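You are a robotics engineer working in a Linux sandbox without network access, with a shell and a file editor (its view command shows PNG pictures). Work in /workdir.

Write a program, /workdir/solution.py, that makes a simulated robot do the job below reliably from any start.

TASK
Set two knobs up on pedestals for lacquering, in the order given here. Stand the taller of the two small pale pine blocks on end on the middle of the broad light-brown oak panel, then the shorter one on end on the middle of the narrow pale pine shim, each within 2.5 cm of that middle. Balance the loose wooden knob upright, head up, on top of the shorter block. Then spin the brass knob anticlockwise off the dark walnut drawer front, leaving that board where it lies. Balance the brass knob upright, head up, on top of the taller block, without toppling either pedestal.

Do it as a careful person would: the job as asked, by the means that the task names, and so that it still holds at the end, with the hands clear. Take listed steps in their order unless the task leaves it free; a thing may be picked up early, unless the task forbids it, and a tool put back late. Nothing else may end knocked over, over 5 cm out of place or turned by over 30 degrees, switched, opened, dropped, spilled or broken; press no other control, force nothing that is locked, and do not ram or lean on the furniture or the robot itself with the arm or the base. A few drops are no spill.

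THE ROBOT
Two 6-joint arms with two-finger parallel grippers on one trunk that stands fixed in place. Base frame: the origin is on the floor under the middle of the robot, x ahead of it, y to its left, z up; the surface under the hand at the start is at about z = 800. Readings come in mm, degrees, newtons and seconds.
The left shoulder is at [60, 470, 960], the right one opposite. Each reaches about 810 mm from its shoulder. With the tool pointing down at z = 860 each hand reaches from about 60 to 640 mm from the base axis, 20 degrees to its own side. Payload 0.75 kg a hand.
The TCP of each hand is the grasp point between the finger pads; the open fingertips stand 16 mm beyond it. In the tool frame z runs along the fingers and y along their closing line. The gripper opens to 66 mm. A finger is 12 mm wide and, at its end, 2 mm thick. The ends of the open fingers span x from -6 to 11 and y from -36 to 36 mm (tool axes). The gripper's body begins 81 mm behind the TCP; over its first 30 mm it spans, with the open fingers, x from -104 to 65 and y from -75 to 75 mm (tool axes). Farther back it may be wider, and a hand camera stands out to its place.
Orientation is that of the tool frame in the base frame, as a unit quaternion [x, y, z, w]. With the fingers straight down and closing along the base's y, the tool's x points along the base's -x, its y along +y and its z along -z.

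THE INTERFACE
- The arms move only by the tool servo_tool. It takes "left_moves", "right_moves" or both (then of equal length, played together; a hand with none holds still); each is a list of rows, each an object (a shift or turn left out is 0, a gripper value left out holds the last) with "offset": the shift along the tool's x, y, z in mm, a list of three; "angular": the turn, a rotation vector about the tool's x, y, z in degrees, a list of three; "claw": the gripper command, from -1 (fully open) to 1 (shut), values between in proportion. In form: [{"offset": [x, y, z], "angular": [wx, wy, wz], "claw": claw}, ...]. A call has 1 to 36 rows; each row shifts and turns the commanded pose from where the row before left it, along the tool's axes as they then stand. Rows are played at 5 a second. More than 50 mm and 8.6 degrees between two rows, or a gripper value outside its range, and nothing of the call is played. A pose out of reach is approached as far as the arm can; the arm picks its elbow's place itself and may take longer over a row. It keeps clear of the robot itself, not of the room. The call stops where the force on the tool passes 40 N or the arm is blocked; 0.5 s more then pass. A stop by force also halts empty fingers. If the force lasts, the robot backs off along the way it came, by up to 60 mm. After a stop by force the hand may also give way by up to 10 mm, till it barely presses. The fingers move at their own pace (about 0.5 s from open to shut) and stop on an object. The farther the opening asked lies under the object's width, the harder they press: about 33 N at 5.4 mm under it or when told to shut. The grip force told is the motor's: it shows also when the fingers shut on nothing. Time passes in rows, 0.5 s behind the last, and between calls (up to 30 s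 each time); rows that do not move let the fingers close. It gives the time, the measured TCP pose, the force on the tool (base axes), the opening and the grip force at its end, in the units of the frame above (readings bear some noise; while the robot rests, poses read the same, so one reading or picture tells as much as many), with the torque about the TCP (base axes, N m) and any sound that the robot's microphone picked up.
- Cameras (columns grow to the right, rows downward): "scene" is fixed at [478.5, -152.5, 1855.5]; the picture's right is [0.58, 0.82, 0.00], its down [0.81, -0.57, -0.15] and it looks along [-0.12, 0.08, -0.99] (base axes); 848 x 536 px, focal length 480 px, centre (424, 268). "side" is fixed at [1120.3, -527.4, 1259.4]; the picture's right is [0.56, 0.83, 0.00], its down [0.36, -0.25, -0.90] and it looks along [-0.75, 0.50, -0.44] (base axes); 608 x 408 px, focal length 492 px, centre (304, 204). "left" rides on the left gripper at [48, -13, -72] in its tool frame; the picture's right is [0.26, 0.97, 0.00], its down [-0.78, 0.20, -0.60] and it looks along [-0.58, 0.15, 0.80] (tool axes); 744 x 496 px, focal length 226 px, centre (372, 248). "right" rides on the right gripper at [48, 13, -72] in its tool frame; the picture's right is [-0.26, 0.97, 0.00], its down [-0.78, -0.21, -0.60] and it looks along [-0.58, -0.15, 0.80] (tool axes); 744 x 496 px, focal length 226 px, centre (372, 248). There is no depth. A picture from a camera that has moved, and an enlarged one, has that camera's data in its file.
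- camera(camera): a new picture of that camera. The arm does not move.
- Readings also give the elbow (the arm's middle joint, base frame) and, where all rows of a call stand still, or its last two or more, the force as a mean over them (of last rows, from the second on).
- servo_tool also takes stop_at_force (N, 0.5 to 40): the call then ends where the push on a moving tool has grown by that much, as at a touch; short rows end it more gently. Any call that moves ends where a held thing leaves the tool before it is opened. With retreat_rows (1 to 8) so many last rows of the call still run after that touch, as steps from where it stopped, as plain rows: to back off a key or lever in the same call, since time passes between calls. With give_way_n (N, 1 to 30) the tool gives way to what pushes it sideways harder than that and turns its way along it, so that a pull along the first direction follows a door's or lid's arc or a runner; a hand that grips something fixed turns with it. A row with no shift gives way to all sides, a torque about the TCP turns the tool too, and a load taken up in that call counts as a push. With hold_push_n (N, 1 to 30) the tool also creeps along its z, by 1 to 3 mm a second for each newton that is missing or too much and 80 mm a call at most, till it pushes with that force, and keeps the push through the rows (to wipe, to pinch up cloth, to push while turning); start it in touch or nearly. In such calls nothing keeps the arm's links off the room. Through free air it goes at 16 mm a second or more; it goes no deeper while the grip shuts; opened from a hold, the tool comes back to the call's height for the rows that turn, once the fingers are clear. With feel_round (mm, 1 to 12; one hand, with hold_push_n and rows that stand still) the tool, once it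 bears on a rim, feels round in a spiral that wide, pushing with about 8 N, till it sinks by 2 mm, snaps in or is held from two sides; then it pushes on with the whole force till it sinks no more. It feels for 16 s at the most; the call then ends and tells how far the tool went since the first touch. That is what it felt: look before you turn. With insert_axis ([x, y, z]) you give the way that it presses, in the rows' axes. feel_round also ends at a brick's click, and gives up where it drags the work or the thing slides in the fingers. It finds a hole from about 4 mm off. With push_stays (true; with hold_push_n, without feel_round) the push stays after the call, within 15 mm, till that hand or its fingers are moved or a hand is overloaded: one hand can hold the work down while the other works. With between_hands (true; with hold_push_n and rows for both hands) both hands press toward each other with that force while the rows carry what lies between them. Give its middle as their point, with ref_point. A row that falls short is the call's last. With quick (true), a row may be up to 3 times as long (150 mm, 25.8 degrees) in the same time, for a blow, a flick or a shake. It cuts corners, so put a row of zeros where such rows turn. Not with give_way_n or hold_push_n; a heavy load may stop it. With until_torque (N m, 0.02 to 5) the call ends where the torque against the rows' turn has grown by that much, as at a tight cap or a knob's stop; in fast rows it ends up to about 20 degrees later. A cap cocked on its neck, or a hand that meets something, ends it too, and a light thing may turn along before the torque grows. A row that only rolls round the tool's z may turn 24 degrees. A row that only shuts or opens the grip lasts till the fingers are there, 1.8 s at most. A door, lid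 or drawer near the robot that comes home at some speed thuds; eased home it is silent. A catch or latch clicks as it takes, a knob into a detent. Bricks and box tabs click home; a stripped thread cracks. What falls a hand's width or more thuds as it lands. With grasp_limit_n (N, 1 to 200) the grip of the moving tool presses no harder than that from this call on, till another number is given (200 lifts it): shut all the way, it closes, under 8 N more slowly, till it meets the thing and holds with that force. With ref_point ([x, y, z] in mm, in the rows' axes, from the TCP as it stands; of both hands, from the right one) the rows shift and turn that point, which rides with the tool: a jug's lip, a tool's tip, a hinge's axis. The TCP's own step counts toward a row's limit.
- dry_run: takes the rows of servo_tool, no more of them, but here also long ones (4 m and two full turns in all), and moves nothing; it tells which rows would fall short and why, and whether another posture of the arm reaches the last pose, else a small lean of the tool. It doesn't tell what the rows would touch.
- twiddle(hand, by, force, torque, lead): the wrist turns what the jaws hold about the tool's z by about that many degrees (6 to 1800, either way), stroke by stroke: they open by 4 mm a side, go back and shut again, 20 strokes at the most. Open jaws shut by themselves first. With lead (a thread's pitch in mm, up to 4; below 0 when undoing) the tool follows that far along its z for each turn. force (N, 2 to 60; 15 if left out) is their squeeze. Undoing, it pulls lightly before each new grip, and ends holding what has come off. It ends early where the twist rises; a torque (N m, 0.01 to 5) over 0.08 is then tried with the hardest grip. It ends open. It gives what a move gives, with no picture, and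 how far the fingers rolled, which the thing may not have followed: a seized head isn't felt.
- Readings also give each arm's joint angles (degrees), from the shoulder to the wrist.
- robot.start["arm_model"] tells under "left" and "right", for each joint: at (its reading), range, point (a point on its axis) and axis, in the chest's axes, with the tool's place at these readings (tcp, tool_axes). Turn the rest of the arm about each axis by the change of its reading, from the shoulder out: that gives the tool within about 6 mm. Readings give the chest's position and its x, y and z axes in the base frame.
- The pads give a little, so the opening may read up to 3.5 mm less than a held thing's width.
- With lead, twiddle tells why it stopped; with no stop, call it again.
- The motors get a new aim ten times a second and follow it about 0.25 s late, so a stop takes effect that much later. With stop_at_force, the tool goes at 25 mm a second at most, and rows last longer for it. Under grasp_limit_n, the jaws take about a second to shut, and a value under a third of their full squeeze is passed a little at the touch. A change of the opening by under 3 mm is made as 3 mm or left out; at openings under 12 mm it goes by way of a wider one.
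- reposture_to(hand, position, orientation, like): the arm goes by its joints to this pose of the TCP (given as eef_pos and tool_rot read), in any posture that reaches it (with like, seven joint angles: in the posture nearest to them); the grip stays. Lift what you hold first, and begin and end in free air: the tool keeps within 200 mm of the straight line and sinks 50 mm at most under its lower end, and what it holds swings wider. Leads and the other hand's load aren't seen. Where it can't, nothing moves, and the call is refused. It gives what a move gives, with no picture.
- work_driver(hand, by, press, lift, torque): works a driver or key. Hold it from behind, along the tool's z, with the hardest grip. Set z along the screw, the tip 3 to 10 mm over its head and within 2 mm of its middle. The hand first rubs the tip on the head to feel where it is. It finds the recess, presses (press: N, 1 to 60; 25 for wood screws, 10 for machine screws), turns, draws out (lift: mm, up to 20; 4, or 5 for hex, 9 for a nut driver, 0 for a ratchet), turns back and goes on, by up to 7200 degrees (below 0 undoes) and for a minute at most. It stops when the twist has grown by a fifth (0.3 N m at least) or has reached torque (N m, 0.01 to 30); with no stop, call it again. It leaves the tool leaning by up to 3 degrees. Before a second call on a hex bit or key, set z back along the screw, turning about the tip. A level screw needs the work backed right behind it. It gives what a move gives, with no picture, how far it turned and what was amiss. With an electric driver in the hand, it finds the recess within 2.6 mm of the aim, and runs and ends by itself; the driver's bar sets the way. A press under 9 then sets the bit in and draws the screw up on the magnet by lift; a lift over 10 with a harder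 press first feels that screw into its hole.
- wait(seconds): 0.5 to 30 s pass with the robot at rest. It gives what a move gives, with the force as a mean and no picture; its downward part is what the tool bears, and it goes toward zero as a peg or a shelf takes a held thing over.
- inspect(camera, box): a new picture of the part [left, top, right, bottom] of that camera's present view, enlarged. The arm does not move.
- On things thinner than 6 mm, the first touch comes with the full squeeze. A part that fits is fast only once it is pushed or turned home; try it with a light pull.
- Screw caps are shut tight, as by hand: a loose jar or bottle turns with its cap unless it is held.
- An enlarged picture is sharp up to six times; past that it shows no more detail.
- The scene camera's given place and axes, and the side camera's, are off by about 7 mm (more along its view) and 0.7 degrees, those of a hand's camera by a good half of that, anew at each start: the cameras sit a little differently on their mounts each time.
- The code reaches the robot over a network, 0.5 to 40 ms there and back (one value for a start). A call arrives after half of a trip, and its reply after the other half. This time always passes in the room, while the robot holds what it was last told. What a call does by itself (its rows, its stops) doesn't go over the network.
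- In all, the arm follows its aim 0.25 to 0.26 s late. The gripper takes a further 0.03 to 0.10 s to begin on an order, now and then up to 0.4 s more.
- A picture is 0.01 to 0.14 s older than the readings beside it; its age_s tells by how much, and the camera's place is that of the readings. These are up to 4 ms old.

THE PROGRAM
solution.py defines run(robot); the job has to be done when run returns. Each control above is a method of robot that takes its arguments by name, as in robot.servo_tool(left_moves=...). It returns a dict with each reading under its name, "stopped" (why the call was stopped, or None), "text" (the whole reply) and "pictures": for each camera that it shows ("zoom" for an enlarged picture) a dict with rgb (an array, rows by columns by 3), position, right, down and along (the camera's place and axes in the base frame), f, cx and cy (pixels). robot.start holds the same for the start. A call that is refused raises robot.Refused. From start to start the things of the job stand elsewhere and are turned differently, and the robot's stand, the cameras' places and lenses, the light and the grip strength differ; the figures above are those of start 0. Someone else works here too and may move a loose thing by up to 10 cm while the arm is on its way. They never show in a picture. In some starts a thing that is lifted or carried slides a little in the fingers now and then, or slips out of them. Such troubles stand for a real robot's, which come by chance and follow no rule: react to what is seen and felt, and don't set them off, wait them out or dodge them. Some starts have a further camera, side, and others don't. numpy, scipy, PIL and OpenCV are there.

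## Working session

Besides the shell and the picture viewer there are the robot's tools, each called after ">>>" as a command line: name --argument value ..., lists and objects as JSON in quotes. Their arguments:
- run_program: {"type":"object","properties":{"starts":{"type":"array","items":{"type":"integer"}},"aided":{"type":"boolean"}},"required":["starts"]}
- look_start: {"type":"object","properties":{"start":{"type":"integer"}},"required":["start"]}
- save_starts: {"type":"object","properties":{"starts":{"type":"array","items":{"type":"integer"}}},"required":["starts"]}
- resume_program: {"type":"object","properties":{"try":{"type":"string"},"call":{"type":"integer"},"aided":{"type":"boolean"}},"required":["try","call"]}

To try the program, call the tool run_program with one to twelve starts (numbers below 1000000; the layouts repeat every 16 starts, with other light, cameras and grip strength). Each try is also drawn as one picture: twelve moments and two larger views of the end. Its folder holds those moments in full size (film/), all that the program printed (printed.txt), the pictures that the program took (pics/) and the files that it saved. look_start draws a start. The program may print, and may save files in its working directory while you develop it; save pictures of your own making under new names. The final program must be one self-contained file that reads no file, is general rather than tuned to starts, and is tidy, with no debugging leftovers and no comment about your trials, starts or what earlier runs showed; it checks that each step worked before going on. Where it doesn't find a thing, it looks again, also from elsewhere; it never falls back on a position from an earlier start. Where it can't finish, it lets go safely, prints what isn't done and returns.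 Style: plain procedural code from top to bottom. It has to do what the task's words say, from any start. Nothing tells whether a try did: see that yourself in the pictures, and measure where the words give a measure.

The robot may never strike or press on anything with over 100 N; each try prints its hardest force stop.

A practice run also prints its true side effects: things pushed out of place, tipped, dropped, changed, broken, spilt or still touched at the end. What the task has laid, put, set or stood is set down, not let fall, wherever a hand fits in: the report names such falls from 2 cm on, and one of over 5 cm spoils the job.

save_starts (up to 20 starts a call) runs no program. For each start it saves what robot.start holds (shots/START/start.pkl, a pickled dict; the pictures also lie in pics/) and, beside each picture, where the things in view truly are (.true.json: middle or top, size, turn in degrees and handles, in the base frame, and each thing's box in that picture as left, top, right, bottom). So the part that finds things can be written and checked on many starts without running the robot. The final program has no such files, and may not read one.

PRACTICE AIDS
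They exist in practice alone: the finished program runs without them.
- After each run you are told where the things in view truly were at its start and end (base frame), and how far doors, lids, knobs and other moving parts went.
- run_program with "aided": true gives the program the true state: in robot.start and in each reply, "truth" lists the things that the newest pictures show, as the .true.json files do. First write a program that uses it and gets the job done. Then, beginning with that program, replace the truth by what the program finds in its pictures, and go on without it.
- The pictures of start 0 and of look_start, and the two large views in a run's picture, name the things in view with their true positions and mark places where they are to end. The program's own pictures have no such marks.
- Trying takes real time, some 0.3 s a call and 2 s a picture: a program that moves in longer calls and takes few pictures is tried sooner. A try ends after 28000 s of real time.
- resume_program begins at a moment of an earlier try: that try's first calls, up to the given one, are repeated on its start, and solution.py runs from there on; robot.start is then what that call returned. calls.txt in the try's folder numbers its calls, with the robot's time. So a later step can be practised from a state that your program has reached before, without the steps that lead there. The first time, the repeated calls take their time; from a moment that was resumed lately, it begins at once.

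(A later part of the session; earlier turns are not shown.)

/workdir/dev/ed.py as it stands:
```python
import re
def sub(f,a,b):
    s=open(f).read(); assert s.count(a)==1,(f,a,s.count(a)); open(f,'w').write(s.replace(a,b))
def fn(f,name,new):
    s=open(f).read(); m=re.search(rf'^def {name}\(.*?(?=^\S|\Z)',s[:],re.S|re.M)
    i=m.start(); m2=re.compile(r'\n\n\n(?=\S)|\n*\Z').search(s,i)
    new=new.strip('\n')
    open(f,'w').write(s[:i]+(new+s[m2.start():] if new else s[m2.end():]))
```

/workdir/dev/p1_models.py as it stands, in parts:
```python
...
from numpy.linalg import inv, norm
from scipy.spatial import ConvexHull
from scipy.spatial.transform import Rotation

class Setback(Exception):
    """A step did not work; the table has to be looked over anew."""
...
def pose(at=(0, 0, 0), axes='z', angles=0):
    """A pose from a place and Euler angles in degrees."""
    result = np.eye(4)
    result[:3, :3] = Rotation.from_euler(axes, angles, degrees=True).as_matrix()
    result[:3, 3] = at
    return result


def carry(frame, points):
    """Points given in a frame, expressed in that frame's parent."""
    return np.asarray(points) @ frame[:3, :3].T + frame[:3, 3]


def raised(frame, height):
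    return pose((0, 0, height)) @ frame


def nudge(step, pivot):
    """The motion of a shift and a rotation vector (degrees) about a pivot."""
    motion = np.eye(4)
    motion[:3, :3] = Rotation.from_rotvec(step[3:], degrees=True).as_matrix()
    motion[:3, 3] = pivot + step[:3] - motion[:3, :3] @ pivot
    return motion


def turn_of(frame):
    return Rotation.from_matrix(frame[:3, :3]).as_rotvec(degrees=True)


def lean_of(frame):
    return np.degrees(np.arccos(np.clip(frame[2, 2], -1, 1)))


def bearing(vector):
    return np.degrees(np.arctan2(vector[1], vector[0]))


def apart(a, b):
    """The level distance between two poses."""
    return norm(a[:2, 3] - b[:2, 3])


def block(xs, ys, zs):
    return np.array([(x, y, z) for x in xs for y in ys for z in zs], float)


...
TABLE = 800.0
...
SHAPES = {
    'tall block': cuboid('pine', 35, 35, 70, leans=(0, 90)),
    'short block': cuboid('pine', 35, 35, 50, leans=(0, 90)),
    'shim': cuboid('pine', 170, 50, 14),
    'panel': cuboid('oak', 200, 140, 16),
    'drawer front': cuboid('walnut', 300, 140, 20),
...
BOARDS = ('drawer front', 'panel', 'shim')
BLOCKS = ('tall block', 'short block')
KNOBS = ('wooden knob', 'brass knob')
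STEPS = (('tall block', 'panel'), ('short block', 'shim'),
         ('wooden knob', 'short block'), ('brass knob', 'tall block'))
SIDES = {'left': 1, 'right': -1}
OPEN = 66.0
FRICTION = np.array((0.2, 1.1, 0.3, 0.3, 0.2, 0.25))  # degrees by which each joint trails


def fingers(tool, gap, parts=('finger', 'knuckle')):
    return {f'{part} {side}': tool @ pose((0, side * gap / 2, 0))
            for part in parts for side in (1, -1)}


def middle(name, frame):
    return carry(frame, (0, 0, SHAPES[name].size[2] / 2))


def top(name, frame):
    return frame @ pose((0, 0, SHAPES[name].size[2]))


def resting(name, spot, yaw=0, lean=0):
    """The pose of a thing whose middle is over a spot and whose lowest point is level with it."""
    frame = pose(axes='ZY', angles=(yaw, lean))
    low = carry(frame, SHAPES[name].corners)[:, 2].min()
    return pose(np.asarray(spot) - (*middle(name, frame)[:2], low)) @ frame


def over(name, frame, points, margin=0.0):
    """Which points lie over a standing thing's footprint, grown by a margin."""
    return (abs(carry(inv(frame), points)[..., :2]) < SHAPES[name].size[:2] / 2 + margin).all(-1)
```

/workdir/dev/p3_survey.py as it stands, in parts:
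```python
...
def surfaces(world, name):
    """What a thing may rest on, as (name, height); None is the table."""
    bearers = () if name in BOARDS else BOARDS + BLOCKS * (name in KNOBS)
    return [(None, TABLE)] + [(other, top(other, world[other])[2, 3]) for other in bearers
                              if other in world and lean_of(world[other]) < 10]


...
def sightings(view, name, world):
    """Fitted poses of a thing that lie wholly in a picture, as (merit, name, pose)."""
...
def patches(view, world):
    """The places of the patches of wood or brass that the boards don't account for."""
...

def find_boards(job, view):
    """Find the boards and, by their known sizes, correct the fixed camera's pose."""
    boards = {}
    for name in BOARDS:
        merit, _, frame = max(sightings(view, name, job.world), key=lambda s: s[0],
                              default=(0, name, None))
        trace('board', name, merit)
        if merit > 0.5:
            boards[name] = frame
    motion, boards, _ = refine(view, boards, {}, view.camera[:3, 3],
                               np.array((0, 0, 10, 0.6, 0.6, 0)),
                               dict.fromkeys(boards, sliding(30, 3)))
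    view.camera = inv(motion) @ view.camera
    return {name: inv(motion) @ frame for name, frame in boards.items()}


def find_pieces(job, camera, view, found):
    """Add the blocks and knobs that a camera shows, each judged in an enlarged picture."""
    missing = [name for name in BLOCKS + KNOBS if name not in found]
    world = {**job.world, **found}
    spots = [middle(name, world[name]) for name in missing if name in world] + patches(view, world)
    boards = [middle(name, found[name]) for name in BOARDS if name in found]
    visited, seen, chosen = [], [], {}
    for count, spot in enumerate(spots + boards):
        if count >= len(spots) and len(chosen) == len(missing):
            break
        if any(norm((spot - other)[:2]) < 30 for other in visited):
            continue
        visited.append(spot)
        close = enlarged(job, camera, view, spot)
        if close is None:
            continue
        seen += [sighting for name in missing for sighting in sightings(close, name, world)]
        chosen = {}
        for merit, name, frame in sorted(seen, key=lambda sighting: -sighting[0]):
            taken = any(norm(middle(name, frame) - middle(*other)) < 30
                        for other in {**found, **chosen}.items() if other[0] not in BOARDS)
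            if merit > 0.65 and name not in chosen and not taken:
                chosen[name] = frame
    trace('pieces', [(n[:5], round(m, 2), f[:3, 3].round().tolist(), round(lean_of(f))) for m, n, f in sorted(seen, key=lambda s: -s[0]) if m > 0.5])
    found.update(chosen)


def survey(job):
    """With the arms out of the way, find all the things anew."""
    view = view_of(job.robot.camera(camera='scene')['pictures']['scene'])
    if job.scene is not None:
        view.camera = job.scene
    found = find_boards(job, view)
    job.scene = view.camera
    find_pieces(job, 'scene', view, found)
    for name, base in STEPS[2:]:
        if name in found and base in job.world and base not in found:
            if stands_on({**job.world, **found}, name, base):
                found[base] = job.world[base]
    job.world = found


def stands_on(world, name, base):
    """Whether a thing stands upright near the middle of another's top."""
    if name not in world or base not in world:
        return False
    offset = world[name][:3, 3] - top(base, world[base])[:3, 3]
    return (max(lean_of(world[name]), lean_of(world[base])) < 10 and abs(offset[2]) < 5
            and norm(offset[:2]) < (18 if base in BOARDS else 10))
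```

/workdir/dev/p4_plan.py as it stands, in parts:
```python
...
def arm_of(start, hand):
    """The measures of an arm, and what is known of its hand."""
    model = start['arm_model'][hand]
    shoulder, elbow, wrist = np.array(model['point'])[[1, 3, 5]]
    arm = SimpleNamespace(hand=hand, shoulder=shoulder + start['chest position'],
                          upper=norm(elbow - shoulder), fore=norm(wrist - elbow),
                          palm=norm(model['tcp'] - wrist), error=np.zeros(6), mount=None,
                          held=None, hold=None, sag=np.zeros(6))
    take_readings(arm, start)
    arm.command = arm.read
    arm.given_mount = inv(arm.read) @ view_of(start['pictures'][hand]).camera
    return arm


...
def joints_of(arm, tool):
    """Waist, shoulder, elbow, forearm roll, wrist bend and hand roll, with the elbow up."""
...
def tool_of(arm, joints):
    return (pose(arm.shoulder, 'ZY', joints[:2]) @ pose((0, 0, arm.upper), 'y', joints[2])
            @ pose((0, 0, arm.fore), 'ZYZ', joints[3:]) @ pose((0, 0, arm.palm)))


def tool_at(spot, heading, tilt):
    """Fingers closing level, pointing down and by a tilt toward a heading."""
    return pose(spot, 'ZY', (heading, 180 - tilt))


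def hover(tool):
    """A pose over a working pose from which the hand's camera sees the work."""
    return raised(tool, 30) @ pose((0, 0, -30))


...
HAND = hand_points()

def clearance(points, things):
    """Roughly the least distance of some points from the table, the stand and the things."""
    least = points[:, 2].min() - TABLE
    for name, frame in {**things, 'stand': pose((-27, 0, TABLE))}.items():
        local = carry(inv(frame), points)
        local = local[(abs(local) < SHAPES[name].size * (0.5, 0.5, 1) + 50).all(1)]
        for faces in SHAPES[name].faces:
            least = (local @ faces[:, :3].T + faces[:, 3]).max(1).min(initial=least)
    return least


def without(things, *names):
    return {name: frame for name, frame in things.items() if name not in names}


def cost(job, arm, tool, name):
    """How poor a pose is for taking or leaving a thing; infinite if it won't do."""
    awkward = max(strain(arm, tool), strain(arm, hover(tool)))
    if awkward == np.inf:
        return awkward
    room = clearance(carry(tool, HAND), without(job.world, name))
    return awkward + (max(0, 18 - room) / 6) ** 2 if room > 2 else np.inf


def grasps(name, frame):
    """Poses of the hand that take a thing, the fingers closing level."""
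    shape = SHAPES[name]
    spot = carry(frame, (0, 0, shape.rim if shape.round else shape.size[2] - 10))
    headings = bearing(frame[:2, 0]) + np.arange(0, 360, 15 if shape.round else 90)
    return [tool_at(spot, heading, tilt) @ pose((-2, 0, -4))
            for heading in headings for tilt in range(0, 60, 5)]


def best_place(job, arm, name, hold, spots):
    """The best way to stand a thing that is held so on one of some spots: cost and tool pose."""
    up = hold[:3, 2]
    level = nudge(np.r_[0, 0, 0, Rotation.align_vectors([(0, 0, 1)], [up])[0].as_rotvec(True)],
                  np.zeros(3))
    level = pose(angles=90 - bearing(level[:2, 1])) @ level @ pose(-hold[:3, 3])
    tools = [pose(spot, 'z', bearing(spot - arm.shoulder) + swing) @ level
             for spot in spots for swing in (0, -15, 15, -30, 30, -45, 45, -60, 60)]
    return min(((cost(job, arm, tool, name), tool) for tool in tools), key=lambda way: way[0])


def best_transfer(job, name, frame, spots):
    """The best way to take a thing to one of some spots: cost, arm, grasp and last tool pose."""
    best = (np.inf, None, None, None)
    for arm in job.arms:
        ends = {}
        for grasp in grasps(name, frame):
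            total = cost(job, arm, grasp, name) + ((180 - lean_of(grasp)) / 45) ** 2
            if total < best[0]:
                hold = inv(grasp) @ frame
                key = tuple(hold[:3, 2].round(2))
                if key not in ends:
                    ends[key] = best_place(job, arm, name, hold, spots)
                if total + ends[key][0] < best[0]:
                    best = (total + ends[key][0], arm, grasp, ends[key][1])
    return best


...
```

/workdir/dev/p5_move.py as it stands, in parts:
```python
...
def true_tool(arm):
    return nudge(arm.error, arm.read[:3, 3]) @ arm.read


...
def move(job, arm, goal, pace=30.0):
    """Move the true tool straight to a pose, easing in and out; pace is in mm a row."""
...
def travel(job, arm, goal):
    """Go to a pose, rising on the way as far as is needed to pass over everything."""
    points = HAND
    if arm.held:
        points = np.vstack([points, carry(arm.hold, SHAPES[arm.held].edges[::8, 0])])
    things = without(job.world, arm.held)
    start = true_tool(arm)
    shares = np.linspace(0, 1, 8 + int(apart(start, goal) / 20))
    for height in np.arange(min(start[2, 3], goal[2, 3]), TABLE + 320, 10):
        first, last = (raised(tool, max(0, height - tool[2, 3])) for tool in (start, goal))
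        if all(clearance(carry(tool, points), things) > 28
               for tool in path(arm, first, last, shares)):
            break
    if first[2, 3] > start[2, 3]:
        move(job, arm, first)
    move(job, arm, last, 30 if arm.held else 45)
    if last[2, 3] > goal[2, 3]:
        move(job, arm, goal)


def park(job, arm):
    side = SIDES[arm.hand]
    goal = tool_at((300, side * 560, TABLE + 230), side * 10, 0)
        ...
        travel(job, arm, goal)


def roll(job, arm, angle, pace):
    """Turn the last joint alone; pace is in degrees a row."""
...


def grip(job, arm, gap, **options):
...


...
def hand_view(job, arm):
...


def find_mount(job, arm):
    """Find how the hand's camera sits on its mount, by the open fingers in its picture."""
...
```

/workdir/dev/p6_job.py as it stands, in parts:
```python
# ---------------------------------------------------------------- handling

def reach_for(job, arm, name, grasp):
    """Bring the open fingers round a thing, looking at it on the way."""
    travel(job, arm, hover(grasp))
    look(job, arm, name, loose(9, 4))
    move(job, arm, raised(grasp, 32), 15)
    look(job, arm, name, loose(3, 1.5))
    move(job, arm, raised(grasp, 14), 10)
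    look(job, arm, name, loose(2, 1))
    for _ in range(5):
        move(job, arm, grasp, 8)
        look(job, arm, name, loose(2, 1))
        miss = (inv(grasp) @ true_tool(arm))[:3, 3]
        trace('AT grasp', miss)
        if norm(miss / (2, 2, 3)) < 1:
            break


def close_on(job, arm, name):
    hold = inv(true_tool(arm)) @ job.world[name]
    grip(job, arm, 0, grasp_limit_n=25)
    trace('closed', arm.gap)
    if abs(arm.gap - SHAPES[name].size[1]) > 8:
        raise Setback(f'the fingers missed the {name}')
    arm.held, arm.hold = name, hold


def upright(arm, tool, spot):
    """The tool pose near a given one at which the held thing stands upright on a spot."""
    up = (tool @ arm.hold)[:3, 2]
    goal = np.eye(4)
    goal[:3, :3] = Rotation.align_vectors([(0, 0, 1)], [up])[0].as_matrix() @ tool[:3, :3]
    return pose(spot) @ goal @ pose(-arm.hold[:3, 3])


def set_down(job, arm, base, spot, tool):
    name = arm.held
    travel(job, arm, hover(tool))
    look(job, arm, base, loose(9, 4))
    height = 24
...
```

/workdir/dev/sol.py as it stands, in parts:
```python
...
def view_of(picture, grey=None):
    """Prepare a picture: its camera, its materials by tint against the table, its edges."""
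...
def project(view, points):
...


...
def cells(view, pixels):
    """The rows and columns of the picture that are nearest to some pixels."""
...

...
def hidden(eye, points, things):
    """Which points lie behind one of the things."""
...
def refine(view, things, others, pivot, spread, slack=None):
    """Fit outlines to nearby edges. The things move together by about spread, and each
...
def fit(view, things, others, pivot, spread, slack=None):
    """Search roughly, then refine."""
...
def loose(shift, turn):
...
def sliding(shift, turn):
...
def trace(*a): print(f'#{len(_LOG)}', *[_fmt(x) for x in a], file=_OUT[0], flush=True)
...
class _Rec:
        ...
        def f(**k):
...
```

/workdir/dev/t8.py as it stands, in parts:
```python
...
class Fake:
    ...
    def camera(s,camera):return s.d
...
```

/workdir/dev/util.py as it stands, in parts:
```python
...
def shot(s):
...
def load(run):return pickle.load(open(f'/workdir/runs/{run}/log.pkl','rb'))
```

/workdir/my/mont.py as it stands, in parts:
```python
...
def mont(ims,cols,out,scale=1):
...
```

```bash
cd /workdir/runs; grep -v "joints\|pieces\|board " 006_start0/trace.txt | cut -c1-220 | tail -52; cd ../dev; python3 - <<'E'
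from util import *
st,log=load('006_start0')
for i,(n,k,r) in enumerate(log,1):
    if 'truth' in r and i>18:
        print(i,n,[ {a:b for a,b in t.items() if a not in('box','size')} for t in r['truth'] if 'brass' in t['name'] or 'walnut' in t['name']])
E
```

```text
#1 move l 8 [400.0 220.0 1020.0] miss [-0.2 -0.8 -0.9] 0.56 F [15.0 -12.1 5.6] g 65.9
#2 mount left [1.7 -1.6 -9.7] {finger 1:0.93 finger -1:0.92}
#3 move l 12 [300.0 560.0 1030.0] miss [-1.0 1.5 -1.6] 0.52 F [-0.5 -1.2 -4.8] g 65.9
#4 move r 8 [400.0 -220.0 1020.0] miss [0.0 -0.6 -3.7] 0.78 F [-13.3 -9.1 -3.4] g 65.9
#5 mount right [-4.6 -0.8 3.1] {finger 1:0.93 finger -1:0.92}
#6 move r 12 [300.0 -560.0 1030.0] miss [-2.4 -1.3 -0.8] 0.29 F [-3.0 1.6 -6.8] g 65.9
#12 move r 19 [361.4 -27.8 906.1] miss [-3.1 1.3 -4.3] 0.74 F [-13.6 -22.9 -3.7] g 65.9
#13 look brass knob [-9.9 -11.9 3.4] [2.4 4.6 -5.6] {drawe:1 panel:0.96 tall :0.98 brass:1}
#14 move r 4 [361.4 -27.8 878.1] miss [-0.8 0.8 -0.2] 0.29 F [-10.5 -16.6 1.4] g 65.9
#15 look brass knob [-9.9 -13.0 1.8] [2.5 4.6 -5.8] {drawe:1 panel:0.71 tall :0.97 brass:1}
#16 move r 3 [361.4 -27.8 860.1] miss [-0.1 1.6 1.3] 0.36 F [0.8 3.3 5.0] g 65.9
#17 look brass knob [-9.6 -13.1 1.8] [2.4 4.6 -6.0] {drawe:1 panel:0.61 tall :0.87 brass:0.99}
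#18 move r 3 [361.4 -27.8 846.1] miss [0.3 0.3 0.1] 0.29 F [3.0 6.4 6.4] g 65.9
#19 look brass knob [-9.5 -13.3 1.8] [2.4 4.6 -6.2] {drawe:1 panel:0.68 tall :0.85 brass:0.94}
#19 AT grasp [-0.5 0.9 -0.3]
#20 closed 29.4
#21 rolled [369.5 -14.1 845.2] [57.7 57.8 47.4 -5.4 74.2 -137.2] 29.4 [3.9 8.3 13.1]
#22 hold {brass knob:0.95} [1.2 0.5 23.2] moved [0.7 1.4 -3.2] [-1.2 -0.3 0.4]
#22 look drawer front [-9.8 -14.4 1.7] [2.5 4.4 -6.4] {drawe:1 short:1}
#22 AT turned 0 [-0.0 -1.1 3.7]
#23 move r 5 [360.1 -28.7 854.9] miss [-1.1 -2.4 -7.4] 1.15 F [-6.5 -9.5 -13.9] g 29.4
#24 hold {brass knob:0.99} [1.1 0.5 23.2] moved [-0.0 0.0 0.1] [-0.2 0.1 2.2]
#24 look drawer front [-7.3 -5.2 1.2] [1.1 5.2 -4.8] {drawe:1 short:0.98}
#24 AT pulled 0 [1.0 4.7 3.6]
#25 move r 4 [360.1 -28.7 846.9] miss [-0.8 1.3 -1.1] 0.3 F [10.8 19.5 -4.9] g 29
#28 look drawer front [-7.1 -4.8 2.2] [2.4 4.7 -6.4] {drawe:1 panel:0.52 tall :0.84 brass:0.73}
#28 AT grasp [-1.8 -0.2 -0.6]
#29 move r 1 [361.4 -27.8 846.1] miss [-1.9 -1.1 -1.0] 0.64 F [-13.1 -22.1 -0.9] g 50
#30 look drawer front [-7.0 -4.4 1.9] [2.3 4.8 -6.5] {drawe:1 panel:0.46 tall :0.75 brass:0.6}
#30 AT grasp [-0.4 -1.9 1.2]
#31 move r 1 [361.4 -27.8 846.1] miss [0.7 -0.0 -2.4] 0.16 F [10.0 16.0 1.1] g 50
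#32 look drawer front [-7.2 -4.9 2.0] [2.4 4.7 -6.4] {drawe:1 panel:0.5 tall :0.79 brass:0.69}
#32 AT grasp [-0.8 0.7 2.6]
#33 move r 1 [361.4 -27.8 846.1] miss [-1.0 -0.2 -0.5] 0.33 F [-5.3 -8.9 -6.2] g 50
#34 closed 29.2
#35 rolled [367.1 -22.0 847.7] [57.6 55.8 50.8 -5.8 72.9 -137.5] 29.2 [-3.6 -5.8 -0.4]
#36 hold {brass knob:0.96} [0.6 0.2 23.8] moved [0.5 -0.9 -1.8] [-0.3 0.2 1.0]
#36 look drawer front [-4.3 -4.8 1.7] [2.0 5.7 -4.4] {drawe:1 short:0.41}
#36 AT turned 1 [2.0 0.7 5.7]
#37 move r 5 [363.1 -27.0 857.5] miss [-0.7 0.4 -3.5] 0.21 F [6.3 9.5 -6.7] g 29.2
#38 hold {brass knob:0.94} [0.6 0.2 23.8] moved [0.0 -0.0 0.0] [-0.0 0.1 -2.4]
#38 look drawer front [-4.6 -6.4 1.8] [2.4 5.7 -4.5] {drawe:0.97 short:0.42}
#38 AT pulled 1 [1.3 -0.8 10.4]
#39 move r 6 [362.4 -28.7 889.3] miss [-2.4 -0.5 -5.1] 0.77 F [0.5 -0.4 -9.9] g 29.2
19 camera [{'name': 'walnut drawer front', 'centre': [370.0, -20.0, 810.0], 'yaw': -90.0, 'tilt': 0, 'foot_top_z': [800.0, 820.0]}, {'name': 'brass knob', 'centre': [370.0, -20.0, 836.0], 'yaw': -90.0, 'tilt': 0, 'foot_top_z': [820.0, 853.0], 'handles': [[370.0, -20.0, 843.0]]}]
20 servo_tool [{'name': 'walnut drawer front', 'centre': [370.0, -20.0, 810.0], 'yaw': -90.0, 'tilt': 0, 'foot_top_z': [800.0, 820.0]}, {'name': 'brass knob', 'centre': [370.0, -20.0, 836.0], 'yaw': -90.0, 'tilt': 0, 'foot_top_z': [820.0, 853.0], 'handles': [[370.0, -20.0, 843.0]]}]
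21 servo_tool [{'name': 'walnut drawer front', 'centre': [370.0, -20.0, 810.0], 'yaw': -90.0, 'tilt': 0, 'foot_top_z': [800.0, 820.0]}, {'name': 'brass knob', 'centre': [370.0, -20.0, 839.0], 'yaw': 179.0, 'tilt': 0, 'foot_top_z': [823.0, 856.0], 'handles': [[370.0, -20.0, 846.0]]}]
22 camera [{'name': 'walnut drawer front', 'centre': [370.0, -20.0, 810.0], 'yaw': -90.0, 'tilt': 0, 'foot_top_z': [800.0, 820.0]}, {'name': 'brass knob', 'centre': [370.0, -20.0, 839.0], 'yaw': 179.0, 'tilt': 0, 'foot_top_z': [823.0, 856.0], 'handles': [[370.0, -20.0, 846.0]]}]
23 servo_tool [{'name': 'walnut drawer front', 'centre': [370.0, -23.0, 811.0], 'yaw': -90.0, 'tilt': 0, 'foot_top_z': [800.0, 821.0]}, {'name': 'brass knob', 'centre': [370.0, -22.0, 840.0], 'yaw': 179.0, 'tilt': 0, 'foot_top_z': [824.0, 857.0], 'handles': [[370.0, -22.0, 847.0]]}]
24 camera [{'name': 'walnut drawer front', 'centre': [370.0, -23.0, 811.0], 'yaw': -90.0, 'tilt': 0, 'foot_top_z': [800.0, 821.0]}, {'name': 'brass knob', 'centre': [370.0, -22.0, 840.0], 'yaw': 179.0, 'tilt': 0, 'foot_top_z': [824.0, 857.0], 'handles': [[370.0, -22.0, 847.0]]}]
25 servo_tool [{'name': 'walnut drawer front', 'centre': [368.0, -28.0, 810.0], 'yaw': -90.0, 'tilt': 0, 'foot_top_z': [800.0, 820.0]}, {'name': 'brass knob', 'centre': [368.0, -28.0, 839.0], 'yaw': 176.0, 'tilt': 0, 'foot_top_z': [823.0, 856.0], 'handles': [[368.0, -28.0, 846.0]]}]
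26 servo_tool [{'name': 'walnut drawer front', 'centre': [368.0, -28.0, 810.0], 'yaw': -90.0, 'tilt': 0, 'foot_top_z': [800.0, 820.0]}, {'name': 'brass knob', 'centre': [368.0, -28.0, 839.0], 'yaw': 176.0, 'tilt': 0, 'foot_top_z': [823.0, 856.0], 'handles': [[368.0, -28.0, 846.0]]}]
27 servo_tool [{'name': 'walnut drawer front', 'centre': [368.0, -28.0, 810.0], 'yaw': -90.0, 'tilt': 0, 'foot_top_z': [800.0, 820.0]}, {'name': 'brass knob', 'centre': [368.0, -28.0, 839.0], 'yaw': 176.0, 'tilt': 0, 'foot_top_z': [823.0, 856.0], 'handles': [[368.0, -28.0, 846.0]]}]
28 camera [{'name': 'walnut drawer front', 'centre': [368.0, -28.0, 810.0], 'yaw': -90.0, 'tilt': 0, 'foot_top_z': [800.0, 820.0]}, {'name': 'brass knob', 'centre': [368.0, -28.0, 839.0], 'yaw': 176.0, 'tilt': 0, 'foot_top_z': [823.0, 856.0], 'handles': [[368.0, -28.0, 846.0]]}]
29 servo_tool [{'name': 'walnut drawer front', 'centre': [368.0, -28.0, 810.0], 'yaw': -90.0, 'tilt': 0, 'foot_top_z': [800.0, 820.0]}, {'name': 'brass knob', 'centre': [368.0, -28.0, 839.0], 'yaw': 176.0, 'tilt': 0, 'foot_top_z': [823.0, 856.0], 'handles': [[368.0, -28.0, 846.0]]}]
30 camera [{'name': 'walnut drawer front', 'centre': [368.0, -28.0, 810.0], 'yaw': -90.0, 'tilt': 0, 'foot_top_z': [800.0, 820.0]}, {'name': 'brass knob', 'centre': [368.0, -28.0, 839.0], 'yaw': 176.0, 'tilt': 0, 'foot_top_z': [823.0, 856.0], 'handles': [[368.0, -28.0, 846.0]]}]
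31 servo_tool [{'name': 'walnut drawer front', 'centre': [368.0, -28.0, 810.0], 'yaw': -90.0, 'tilt': 0, 'foot_top_z': [800.0, 820.0]}, {'name': 'brass knob', 'centre': [368.0, -28.0, 839.0], 'yaw': 176.0, 'tilt': 0, 'foot_top_z': [823.0, 856.0], 'handles': [[368.0, -28.0, 846.0]]}]
32 camera [{'name': 'walnut drawer front', 'centre': [368.0, -28.0, 810.0], 'yaw': -90.0, 'tilt': 0, 'foot_top_z': [800.0, 820.0]}, {'name': 'brass knob', 'centre': [368.0, -28.0, 839.0], 'yaw': 176.0, 'tilt': 0, 'foot_top_z': [823.0, 856.0], 'handles': [[368.0, -28.0, 846.0]]}]
33 servo_tool [{'name': 'walnut drawer front', 'centre': [368.0, -28.0, 810.0], 'yaw': -90.0, 'tilt': 0, 'foot_top_z': [800.0, 820.0]}, {'name': 'brass knob', 'centre': [368.0, -28.0, 839.0], 'yaw': 176.0, 'tilt': 0, 'foot_top_z': [823.0, 856.0], 'handles': [[368.0, -28.0, 846.0]]}]
34 servo_tool [{'name': 'walnut drawer front', 'centre': [367.0, -29.0, 810.0], 'yaw': -90.0, 'tilt': 0, 'foot_top_z': [800.0, 820.0]}, {'name': 'brass knob', 'centre': [367.0, -29.0, 839.0], 'yaw': 176.0, 'tilt': 0, 'foot_top_z': [823.0, 856.0], 'handles': [[367.0, -29.0, 846.0]]}]
35 servo_tool [{'name': 'walnut drawer front', 'centre': [367.0, -29.0, 810.0], 'yaw': -90.0, 'tilt': 0, 'foot_top_z': [800.0, 820.0]}, {'name': 'brass knob', 'centre': [367.0, -28.0, 841.0], 'yaw': 85.0, 'tilt': 1, 'foot_top_z': [825.0, 858.0], 'handles': [[367.0, -28.0, 848.0]]}]
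36 camera [{'name': 'walnut drawer front', 'centre': [367.0, -29.0, 810.0], 'yaw': -90.0, 'tilt': 0, 'foot_top_z': [800.0, 820.0]}, {'name': 'brass knob', 'centre': [367.0, -28.0, 841.0], 'yaw': 85.0, 'tilt': 1, 'foot_top_z': [825.0, 858.0], 'handles': [[367.0, -28.0, 848.0]]}]
37 servo_tool [{'name': 'walnut drawer front', 'centre': [367.0, -29.0, 810.0], 'yaw': -90.0, 'tilt': 0, 'foot_top_z': [800.0, 820.0]}, {'name': 'brass knob', 'centre': [367.0, -28.0, 846.0], 'yaw': 85.0, 'tilt': 1, 'foot_top_z': [829.0, 863.0], 'handles': [[367.0, -28.0, 852.0]]}]
38 camera [{'name': 'walnut drawer front', 'centre': [367.0, -29.0, 810.0], 'yaw': -90.0, 'tilt': 0, 'foot_top_z': [800.0, 820.0]}, {'name': 'brass knob', 'centre': [367.0, -28.0, 846.0], 'yaw': 85.0, 'tilt': 1, 'foot_top_z': [829.0, 863.0], 'handles': [[367.0, -28.0, 852.0]]}]
39 servo_tool [{'name': 'walnut drawer front', 'centre': [367.0, -29.0, 810.0], 'yaw': -90.0, 'tilt': 0, 'foot_top_z': [800.0, 820.0]}, {'name': 'brass knob', 'centre': [364.0, -29.0, 876.0], 'yaw': 86.0, 'tilt': 0, 'foot_top_z': [860.0, 893.0], 'handles': [[364.0, -29.0, 883.0]]}]
40 camera [{'name': 'walnut drawer front', 'centre': [367.0, -29.0, 810.0], 'yaw': -90.0, 'tilt': 0, 'foot_top_z': [800.0, 820.0]}, {'name': 'brass knob', 'centre': [364.0, -29.0, 876.0], 'yaw': 86.0, 'tilt': 0, 'foot_top_z': [860.0, 893.0], 'handles': [[364.0, -29.0, 883.0]]}]
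```

View /workdir/runs/006_start0/film.png

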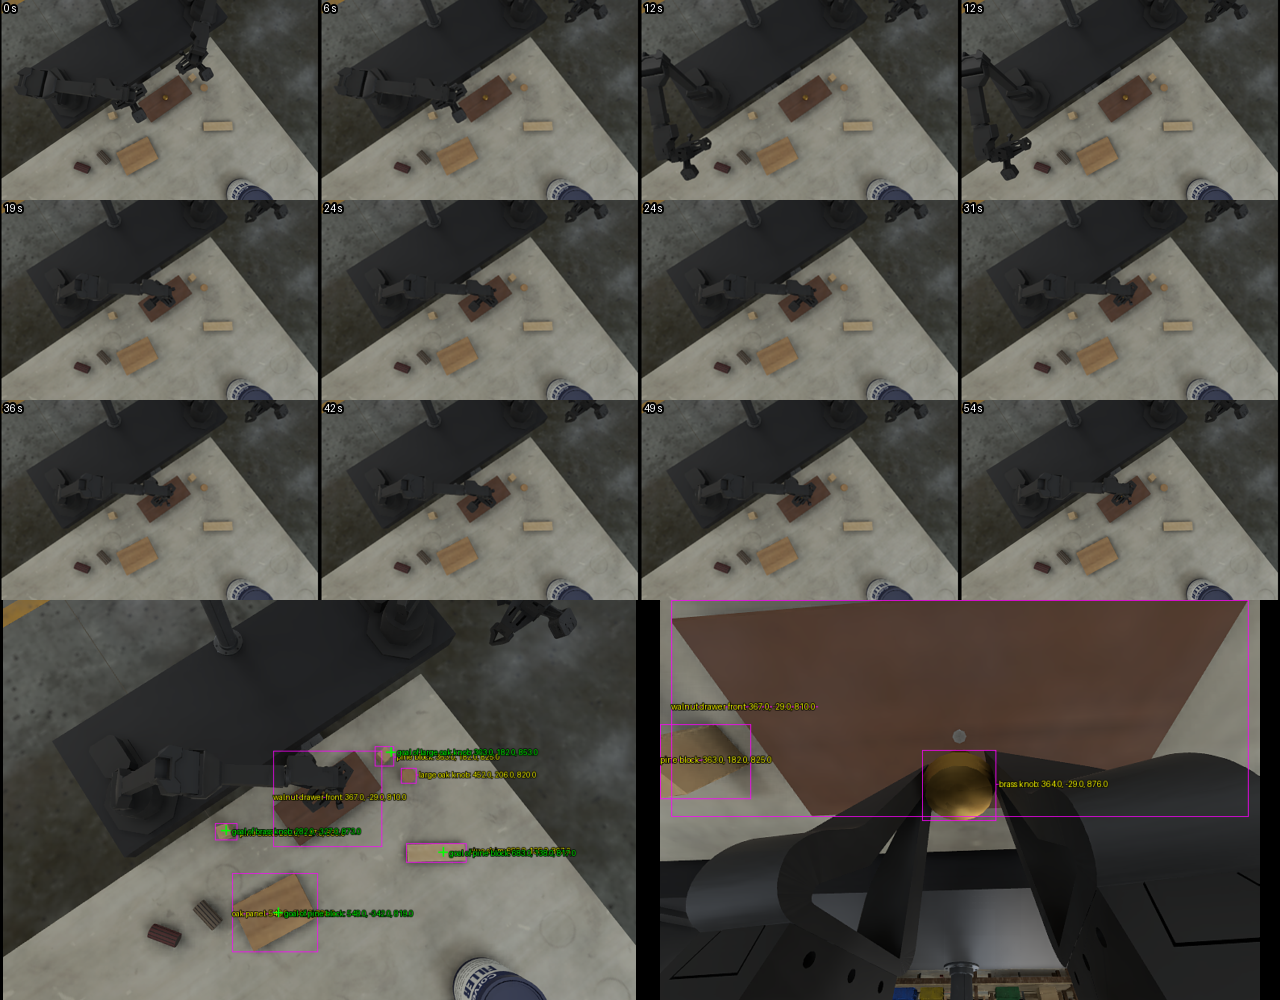

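```bash
cd /workdir/dev; mkdir -p old; cp p*.py old/; python3 - <<'E'
from ed import *
sub('p1_models.py',"from scipy.spatial import ConvexHull\n","from scipy import ndimage\nfrom scipy.spatial import ConvexHull, KDTree\n")
sub('p1_models.py',"def resting(",'''def lowest(name, frame):
    return carry(frame, SHAPES[name].corners)[:, 2].min()


def resting(''')
sub('p1_models.py',"""    low = carry(frame, SHAPES[name].corners)[:, 2].min()
    return pose(np.asarray(spot) - (*middle(name, frame)[:2], low)) @ frame""","""    return pose(np.asarray(spot) - (*middle(name, frame)[:2], lowest(name, frame))) @ frame""")
sub('p1_models.py',"def bearing(",'''def upright(frame):
    return lean_of(frame) < 10


def swung(direction, onto):
    """The least turn that lays one direction on another."""
    turn = Rotation.align_vectors([onto], [direction])[0]
    return nudge(np.r_[0, 0, 0, turn.as_rotvec(degrees=True)], np.zeros(3))


def bearing(''')
sub('p1_models.py',"def over(",'''def without(things, *names):
    return {name: frame for name, frame in things.items() if name not in names}


def over(''')
fn('p4_plan.py','without','')
sub('p3_survey.py',"lean_of(world[other]) < 10]","upright(world[other])]")
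sub('p3_survey.py',"def survey(",'''def map_table(job, view, found):
    """Note where the table is bare, and where dark things that are not part of the job lie."""
    grid = np.mgrid[200:900:10, -760:760:10, TABLE:TABLE + 1].T[0]
    pixels = project(view, grid)
    light = view.sharp[cells(view, pixels)][..., 1] * ((pixels > 0) & (pixels < view.size)).all(2)
    pale = light > 0.6 * np.percentile(light, 70)
    known = hidden(view.camera[:3, 3], grid.reshape(-1, 3), found).reshape(pale.shape)
    dark = ~pale & ~ndimage.binary_dilation(known, iterations=2)
    job.clutter = KDTree(grid[dark & ndimage.binary_fill_holes(~dark)][:, :2])
    room = 10 * ndimage.distance_transform_edt(pale & ~known)
    job.bare = grid[::5, ::5][room[::5, ::5] > 45]


def survey(''')
fn('p3_survey.py','survey','')
fn('p3_survey.py','stands_on','''
def stands_on(world, name, base):
    """Whether a thing stands upright near the middle of another's top."""
    if name not in world or base not in world:
        return False
    offset = world[name][:3, 3] - top(base, world[base])[:3, 3]
    return (upright(world[name]) and upright(world[base]) and abs(offset[2]) < 8
            and norm(offset[:2]) < (18 if base in BOARDS else 11))
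''')
sub('p3_survey.py',"""    found.update(chosen)
""","""    found.update(chosen)
    for name, base in STEPS[2:]:
        if name in found and base not in found and stands_on({**world, **found}, name, base):
            found[base] = world[base]
""")
fn('p4_plan.py','clearance','''
def clearance(job, points, name):
    """Roughly the least distance of some points from everything but the named thing."""
    heights = points[:, 2] - TABLE
    least = min(heights.min(), np.maximum(job.clutter.query(points[:, :2])[0], heights - 45).min())
    for other, frame in {**without(job.world, name), 'stand': pose((-27, 0, TABLE))}.items():
        local = carry(inv(frame), points)
        local = local[(abs(local) < SHAPES[other].size * (0.5, 0.5, 1) + 50).all(1)]
        for faces in SHAPES[other].faces:
            least = (local @ faces[:, :3].T + faces[:, 3]).max(1).min(initial=least)
    return least
''')
sub('p4_plan.py',"clearance(carry(tool, HAND), without(job.world, name))","clearance(job, carry(tool, HAND), name)")
fn('p4_plan.py','grasps','''
def grasps(name, frame):
    """Poses of the hand that take a thing across its axis, the fingers closing level."""
    shape = SHAPES[name]
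    spot = carry(frame, (0, 0, shape.rim if shape.round else shape.size[2] - 11))
    if 20 < lean_of(frame) < 160:
        headings = bearing(frame[:2, 2]) + np.array((0, 180))
    else:
        headings = bearing(frame[:2, 0]) + np.arange(0, 360, 15 if shape.round else 90)
    tilts, short = (range(0, 60, 5), 4) if upright(frame) else (range(-45, 65, 5), 8)
    return [tool_at(spot, heading, tilt) @ pose((-2, 0, -short))
            for heading in headings for tilt in tilts]
''')
fn('p4_plan.py','best_place','''
def best_place(job, arm, name, hold, berths):
    """The best way to leave a thing that is held so in one of some berths:
    its cost, what bears the thing, and the tool's pose."""
    level = swung(hold[:3, 2], (0, 0, 1))
    level = pose(angles=90 - bearing(level[:2, 1])) @ level
    best = (np.inf, None, None)
    for drawback, bearer, spot, lean in berths:
        tool = pose(axes='y', angles=lean) @ level
        if drawback > best[0] or lean_of(tool) < 110:
            continue
        tool[:3, 3] -= (*middle(name, tool @ hold)[:2], lowest(name, tool @ hold))
        for swing in (0, -15, 15, -30, 30, -45, 45, -60, 60, -90, 90):
            end = pose(spot, 'z', bearing(spot - arm.shoulder) + swing) @ tool
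            total = drawback + cost(job, arm, end, name)
            if total < best[0]:
                best = (total, bearer, end)
    return best
''')
fn('p4_plan.py','best_transfer','''
def best_grasp(job, name, berths):
    """The best way to take a thing for one of some berths: its cost, the arm and the hold."""
    frame = job.world[name]
    frames = [frame]
    if name in BLOCKS and not upright(frame):
        frames.append(top(name, frame) @ pose(axes='y', angles=180))
    best = (np.inf, None, None, None)
    for arm in job.arms:
        ends = {}
        for frame in frames:
            for grasp in grasps(name, frame):
                total = cost(job, arm, grasp, name) + ((180 - lean_of(grasp)) / 45) ** 2
                if total >= best[0]:
                    continue
                hold = inv(grasp) @ frame
                key = tuple(hold[:3, 2].round(2))
                if key not in ends:
                    ends[key] = best_place(job, arm, name, hold, berths)[0]
                if total + ends[key] < best[0]:
                    best = (total + ends[key], arm, frame, hold)
    return best


def berths_for(job, name, base):
    """Where to leave a thing, in three ranks: on its base; upright where the arm that reaches
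    the base can take it anew; lying where it is easy to stand up. A berth is a drawback,
    what bears the thing (None is the table), the spot and the thing's lean."""
    goal = top(base, job.world[base])[:3, 3]
    shoulders = sorted((arm.shoulder for arm in job.arms), key=lambda at: norm(at - goal))
    spots = [(None, spot) for spot in job.bare]
    if 'drawer front' in job.world:
        spots += [('drawer front', carry(top('drawer front', job.world['drawer front']), spot))
                  for spot in block(range(-105, 106, 35), (-35, 0, 35), (0,)) if spot.any()]
    pieces = without(job.world, name, *BOARDS)
    spots = [(bearer, spot) for bearer, spot in spots
             if all(apart(pose(spot), frame) > 75 for frame in pieces.values())]
    standing = [(((norm((spot - shoulders[0])[:2]) - 500) / 60) ** 2 + 2 * (not bearer),
                 bearer, spot, 0) for bearer, spot in spots]
    lying = [(((min(norm((spot - at)[:2]) for at in shoulders) - 400) / 40) ** 2,
              bearer, spot, sign * SHAPES[name].leans[1])
             for bearer, spot in spots for sign in (1, -1)]
    return [[(0, base, goal, 0)]] + [sorted(rank, key=lambda berth: berth[0])
                                     for rank in (standing, lying)]
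''')
sub('p5_move.py',"""    things = without(job.world, arm.held)
    start = true_tool(arm)""","""    start = true_tool(arm)""")
sub('p5_move.py',"clearance(carry(tool, points), things) > 28","clearance(job, carry(tool, points), arm.held) > 28")
sub('p5_move.py',"            arm.command = arm.read\n","            arm.command = tool_of(arm, joints_of(arm, arm.read) + arm.sag)\n")
fn('p5_move.py','look','''
def look(job, arm, spread, target=None):
    """Find where the hand truly is among the things, and how it holds its load.
    A target that is not seen where it should be is a setback."""
    view = hand_view(job, arm)
    riders = fingers(np.eye(4), arm.gap)
    if arm.held:
        view.camera = arm.mount
        for slide in ((3, 1, 3, 3, 7, 3), (7, 1, 7, 6, 20, 6)):
            _, fitted, shares = fit(view, {arm.held: arm.hold}, riders, np.zeros(3),
                                    np.array(slide, float))
            trace('hold', shares, fitted[arm.held][:3, 3], 'moved', (fitted[arm.held] - arm.hold)[:3, 3], turn_of(fitted[arm.held] @ inv(arm.hold)))
            if shares[arm.held] > 0.6:
                arm.hold = fitted[arm.held]
                break
        riders[arm.held] = arm.hold
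    tool = true_tool(arm)
    view.camera = tool @ arm.mount
    things = without(job.world, arm.held)
    slack = {name: sliding(1.5, 0.7) * (name != target) if upright(frame) else loose(3, 8)
             for name, frame in things.items()}
    riders = {name: tool @ frame for name, frame in riders.items()}
    motion, fitted, shares = fit(view, things, riders, tool[:3, 3], spread, slack)
    tool, view.camera = inv(motion) @ tool, inv(motion) @ view.camera
    error = np.r_[(tool - arm.read)[:3, 3], turn_of(tool @ inv(arm.read))]
    trace('look', target, error[:3], error[3:], {n[:5]: round(float(s), 2) for n, s in shares.items() if s})
    if target:
        if shares[target] < 0.55:
            raise Setback(f'the {target} is not where it was')
        job.world[target] = inv(motion) @ fitted[target]
    if any(share >= 0.55 for share in shares.values()):
        arm.error = error
    return view


def survey(job):
    """Find all the things anew: from above, and what that misses with the hands' cameras."""
    view = view_of(job.robot.camera(camera='scene')['pictures']['scene'])
    if job.scene is not None:
        view.camera = job.scene
    found = {}
    find_boards(view, job.world, found)
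    motion, found, _ = refine(view, found, {}, view.camera[:3, 3],
                              np.array((0, 0, 10, 0.6, 0.6, 0)),
                              dict.fromkeys(found, sliding(30, 3)))
    job.scene = view.camera = inv(motion) @ view.camera
    found = {name: inv(motion) @ frame for name, frame in found.items()}
    before, job.world = job.world, found
    find_pieces(job, 'scene', view, before)
    map_table(job, view, found)
    for arm in job.arms:
        side = SIDES[arm.hand]
        for x, y, heading in ((300, 400, 0), (400, 200, -20), (300, 200, -80), (400, 450, 40)):
            if arm.held or not missing(job):
                break
            travel(job, arm, tool_at((x, side * y, TABLE + 170), side * heading, 0))
            view = look(job, arm, loose(9, 4))
            find_boards(view, before, found)
            find_pieces(job, arm.hand, view, before)
        park(job, arm)
''')
fn('p3_survey.py','find_boards','''
def missing(job):
    held = [arm.held for arm in job.arms]
    return [name for name in BOARDS + BLOCKS + KNOBS if name not in [*job.world, *held]]


def find_boards(view, before, found):
    """Add the boards that a picture shows."""
    for name in BOARDS:
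        if name not in found:
            merit, _, frame = max(sightings(view, name, before), key=lambda seen: seen[0],
                                  default=(0, name, None))
            trace('board', name, merit)
            if merit > 0.5:
                found[name] = frame
''')
sub('p3_survey.py','''def find_pieces(job, camera, view, found):''','''def find_pieces(job, camera, view, before):''')
sub('p3_survey.py','''    missing = [name for name in BLOCKS + KNOBS if name not in found]
    world = {**job.world, **found}
    spots = [middle(name, world[name]) for name in missing if name in world] + patches(view, world)''','''    sought = [name for name in missing(job) if name not in BOARDS]
    found, world = job.world, {**before, **job.world}
    spots = [middle(name, world[name]) for name in sought if name in world] + patches(view, world)''')
sub('p3_survey.py',"len(chosen) == len(missing)","len(chosen) == len(sought)")
sub('p3_survey.py',"for name in missing for sighting","for name in sought for sighting")
open('p6_job.py','w').write('''# ---------------------------------------------------------------- handling

def home_in(job, arm, name, hold):
    """Bring the open fingers to where they will hold a thing so."""
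    for _ in range(5):
        look(job, arm, loose(2, 1), name)
        grasp = job.world[name] @ inv(hold)
        miss = (inv(grasp) @ true_tool(arm))[:3, 3]
        trace('AT grasp', miss)
        if norm(miss / (2.2, 2.2, 3.3)) < 1:
            return
        move(job, arm, grasp, 8)
    if norm((true_tool(arm) - grasp)[:3, 3]) > 7:
        raise Setback(f'the fingers did not get round the {name}')


def reach_for(job, arm, name, hold):
    """Come down over a thing, looking at it on the way."""
    travel(job, arm, hover(job.world[name] @ inv(hold)))
    for spread, height in ((loose(9, 4), 32), (loose(3, 1.5), 14)):
        look(job, arm, spread, name)
        move(job, arm, raised(job.world[name] @ inv(hold), height), 12)
    home_in(job, arm, name, hold)


def close_on(job, arm, name):
    hold = inv(true_tool(arm)) @ job.world[name]
    grip(job, arm, 0, grasp_limit_n=25)
    trace('closed', arm.gap)
    if abs(arm.gap - SHAPES[name].size[1]) > 8:
        raise Setback(f'the fingers missed the {name}')
    arm.held, arm.hold = name, hold


def pick_up(job, name, ranks):
    """Take a loose thing in a way that suits the best rank of berths within reach."""
    for rank, berths in enumerate(ranks):
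        total, arm, frame, hold = best_grasp(job, name, berths)
        if arm:
            trace('plan', name, rank, total, arm.hand, 180 - lean_of(frame @ inv(hold)), joints_of(arm, frame @ inv(hold)))
            job.world[name] = frame
            reach_for(job, arm, name, hold)
            close_on(job, arm, name)
            move(job, arm, raised(true_tool(arm), 30), 10)
            return arm
    raise Setback(f'the {name} is out of reach')


def unscrew(job, name, board):
    """Spin a knob off its board in long strokes of the wrist, and end holding it."""
    hold = inv(tool_at((0, 0, SHAPES[name].rim + 5), 0, 0))
    foot = job.world[name][:3, 3]
    arm = min(job.arms, key=lambda arm: norm(foot - arm.shoulder))
    wound_up = bearing(foot - arm.shoulder) - STROKE / 2
    job.world[name] = pose(foot, 'z', wound_up)
    reach_for(job, arm, name, hold)
    for stroke in range(8):
        close_on(job, arm, name)
        try:
            roll(job, arm, -STROKE, 15)
            look(job, arm, loose(3, 2), board)
            foot = (true_tool(arm) @ arm.hold)[:3, 3]
            trace('AT turned', foot - top(board, job.world[board])[:3, 3])
            if stroke and comes_off(job, arm, board):
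                move(job, arm, raised(true_tool(arm), 20), 10)
                return arm
        except Setback:
            arm.held = None
            raise
        job.world[name], arm.held = pose(foot, 'z', wound_up), None
        grip(job, arm, 50)
        roll(job, arm, STROKE, 23)
        home_in(job, arm, name, hold)
    raise Setback(f'the {name} does not come off')


def comes_off(job, arm, board):
    """Pull lightly at the held knob and see whether it parts from the board."""
    before = (true_tool(arm) @ arm.hold)[2, 3]
    for _ in range(2):
        height = arm.read[2, 3]
        move(job, arm, raised(true_tool(arm), 7), 3)
        look(job, arm, loose(3, 2), board)
        trace('AT pulled', (true_tool(arm) @ arm.hold)[2, 3] - before, arm.read[2, 3] - height)
        if (true_tool(arm) @ arm.hold)[2, 3] > before + 2.5:
            return True
        if arm.read[2, 3] > height + 3.5:
            break
    return False


def set_down(job, arm, bearer, tool):
    """Lower the held thing to where a tool pose would put it, and let go."""
    name, rest = arm.held, tool @ arm.hold
    travel(job, arm, hover(tool))
    look(job, arm, loose(9, 4), bearer)
    height = 24
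    for _ in range(12):
        goal = swung((tool @ arm.hold)[:3, 2], rest[:3, 2]) @ tool
        goal[:3, 3] += (rest - goal @ arm.hold)[:3, 3]
        if norm(turn_of(inv(tool) @ goal)) > 5 and cost(job, arm, goal, name) == np.inf:
            raise Setback(f'the {name} has turned in the fingers')
        move(job, arm, raised(goal, height), 10)
        look(job, arm, loose(2.5, 1.2), bearer)
        frame = true_tool(arm) @ arm.hold
        gap = lowest(name, frame) - lowest(name, rest)
        miss = max(apart(frame, rest), lean_of(inv(rest) @ frame))
        trace('AT foot', height, (frame - rest)[:2, 3], gap, lean_of(inv(rest) @ frame))
        if gap > 16:
            height = 10
        elif miss > (3.5 if gap > 6 else 6.5):
            height = gap if gap > 6 else 12
        elif gap > 1:
            height = min(height, 0) - 1
        else:
            break
    else:
        raise Setback(f'the {name} could not be brought to its place')
    job.world[name], arm.held = pose((*(frame - rest)[:2, 3], 0)) @ rest, None
    grip(job, arm, arm.gap + 8)
    grip(job, arm, OPEN)
    move(job, arm, hover(true_tool(arm)), 10)


def put_down(job, arm, ranks):
    """Leave the held thing in the best rank of berths within reach."""
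    for rank, berths in enumerate(ranks):
        total, bearer, tool = best_place(job, arm, arm.held, arm.hold, berths)
        if total < np.inf:
            trace('place', rank, total, bearer, tool[:3, 3], joints_of(arm, tool))
            set_down(job, arm, bearer, tool)
            return
    raise Setback(f'there is no place for the {arm.held} within reach')


# ----------------------------------------------------------------- the job

def advance(job, name, base):
    """Bring a thing onto its base, or to where it can be taken in a better way."""
    if name in missing(job) or base in missing(job):
        raise Setback(f'not found: {", ".join(missing(job))}')
    ranks = berths_for(job, name, base)
    arm = next((arm for arm in job.arms if arm.held), None)
    if arm is None and name == 'brass knob' and stands_on(job.world, name, 'drawer front'):
        arm = unscrew(job, name, 'drawer front')
    elif arm is None:
        arm = pick_up(job, name, ranks)
    elif arm.held != name:
        ranks = berths_for(job, arm.held, base)[1:]
    put_down(job, arm, ranks)


def stand_back(job):
    for arm in job.arms:
        if not arm.held and arm.gap < OPEN - 4:
            grip(job, arm, OPEN)
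        park(job, arm)


def run(robot):
    job = SimpleNamespace(robot=robot, world={}, scene=None, clutter=KDTree(np.empty((0, 2))),
                          bare=[], arms=[arm_of(robot.start, hand) for hand in SIDES])
    for arm in job.arms:
        find_mount(job, arm)
        park(job, arm)
    for _ in range(12):
        try:
            stand_back(job)
            survey(job)
            trace('WORLD', {n[:5]: np.r_[f[:3, 3], lean_of(f)] for n, f in job.world.items()})
            undone = [step for step in STEPS if not stands_on(job.world, *step)]
            if not undone:
                print('Both knobs stand on their pedestals.')
                return
            advance(job, *undone[0])
        except (Setback, robot.Refused) as setback:
            trace('SETBACK', setback)
            print(f'Setback: {setback}')
    print('Not done')


''')
sub('p1_models.py',"OPEN = 66.0\n","OPEN = 66.0\nSTROKE = 280.0  # degrees that the wrist turns in one go\n")
E
./build.sh; cat > t12.py <<'E'
from util import *
from types import SimpleNamespace as NS
sol.trace=lambda *a:None
ims=[]
for s in range(0,36,3):
    d,T=shot(s); v=view_of(d['pictures']['scene']); job=NS()
    map_table(job,v,T); im=d['pictures']['scene']['rgb'].copy()
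    for p in project(v,job.bare):cv2.circle(im,tuple(int(x) for x in p),3,(0,255,0),-1)
    if job.clutter.n:
        for p in project(v,np.c_[job.clutter.data,np.full(job.clutter.n,800)]):cv2.circle(im,tuple(int(x) for x in p),2,(255,0,0),-1)
    ims.append(im)
mont(ims,4,'/workdir/my/m.png',0.5)
E
python3 t12.py
```

```text
(no output)
```

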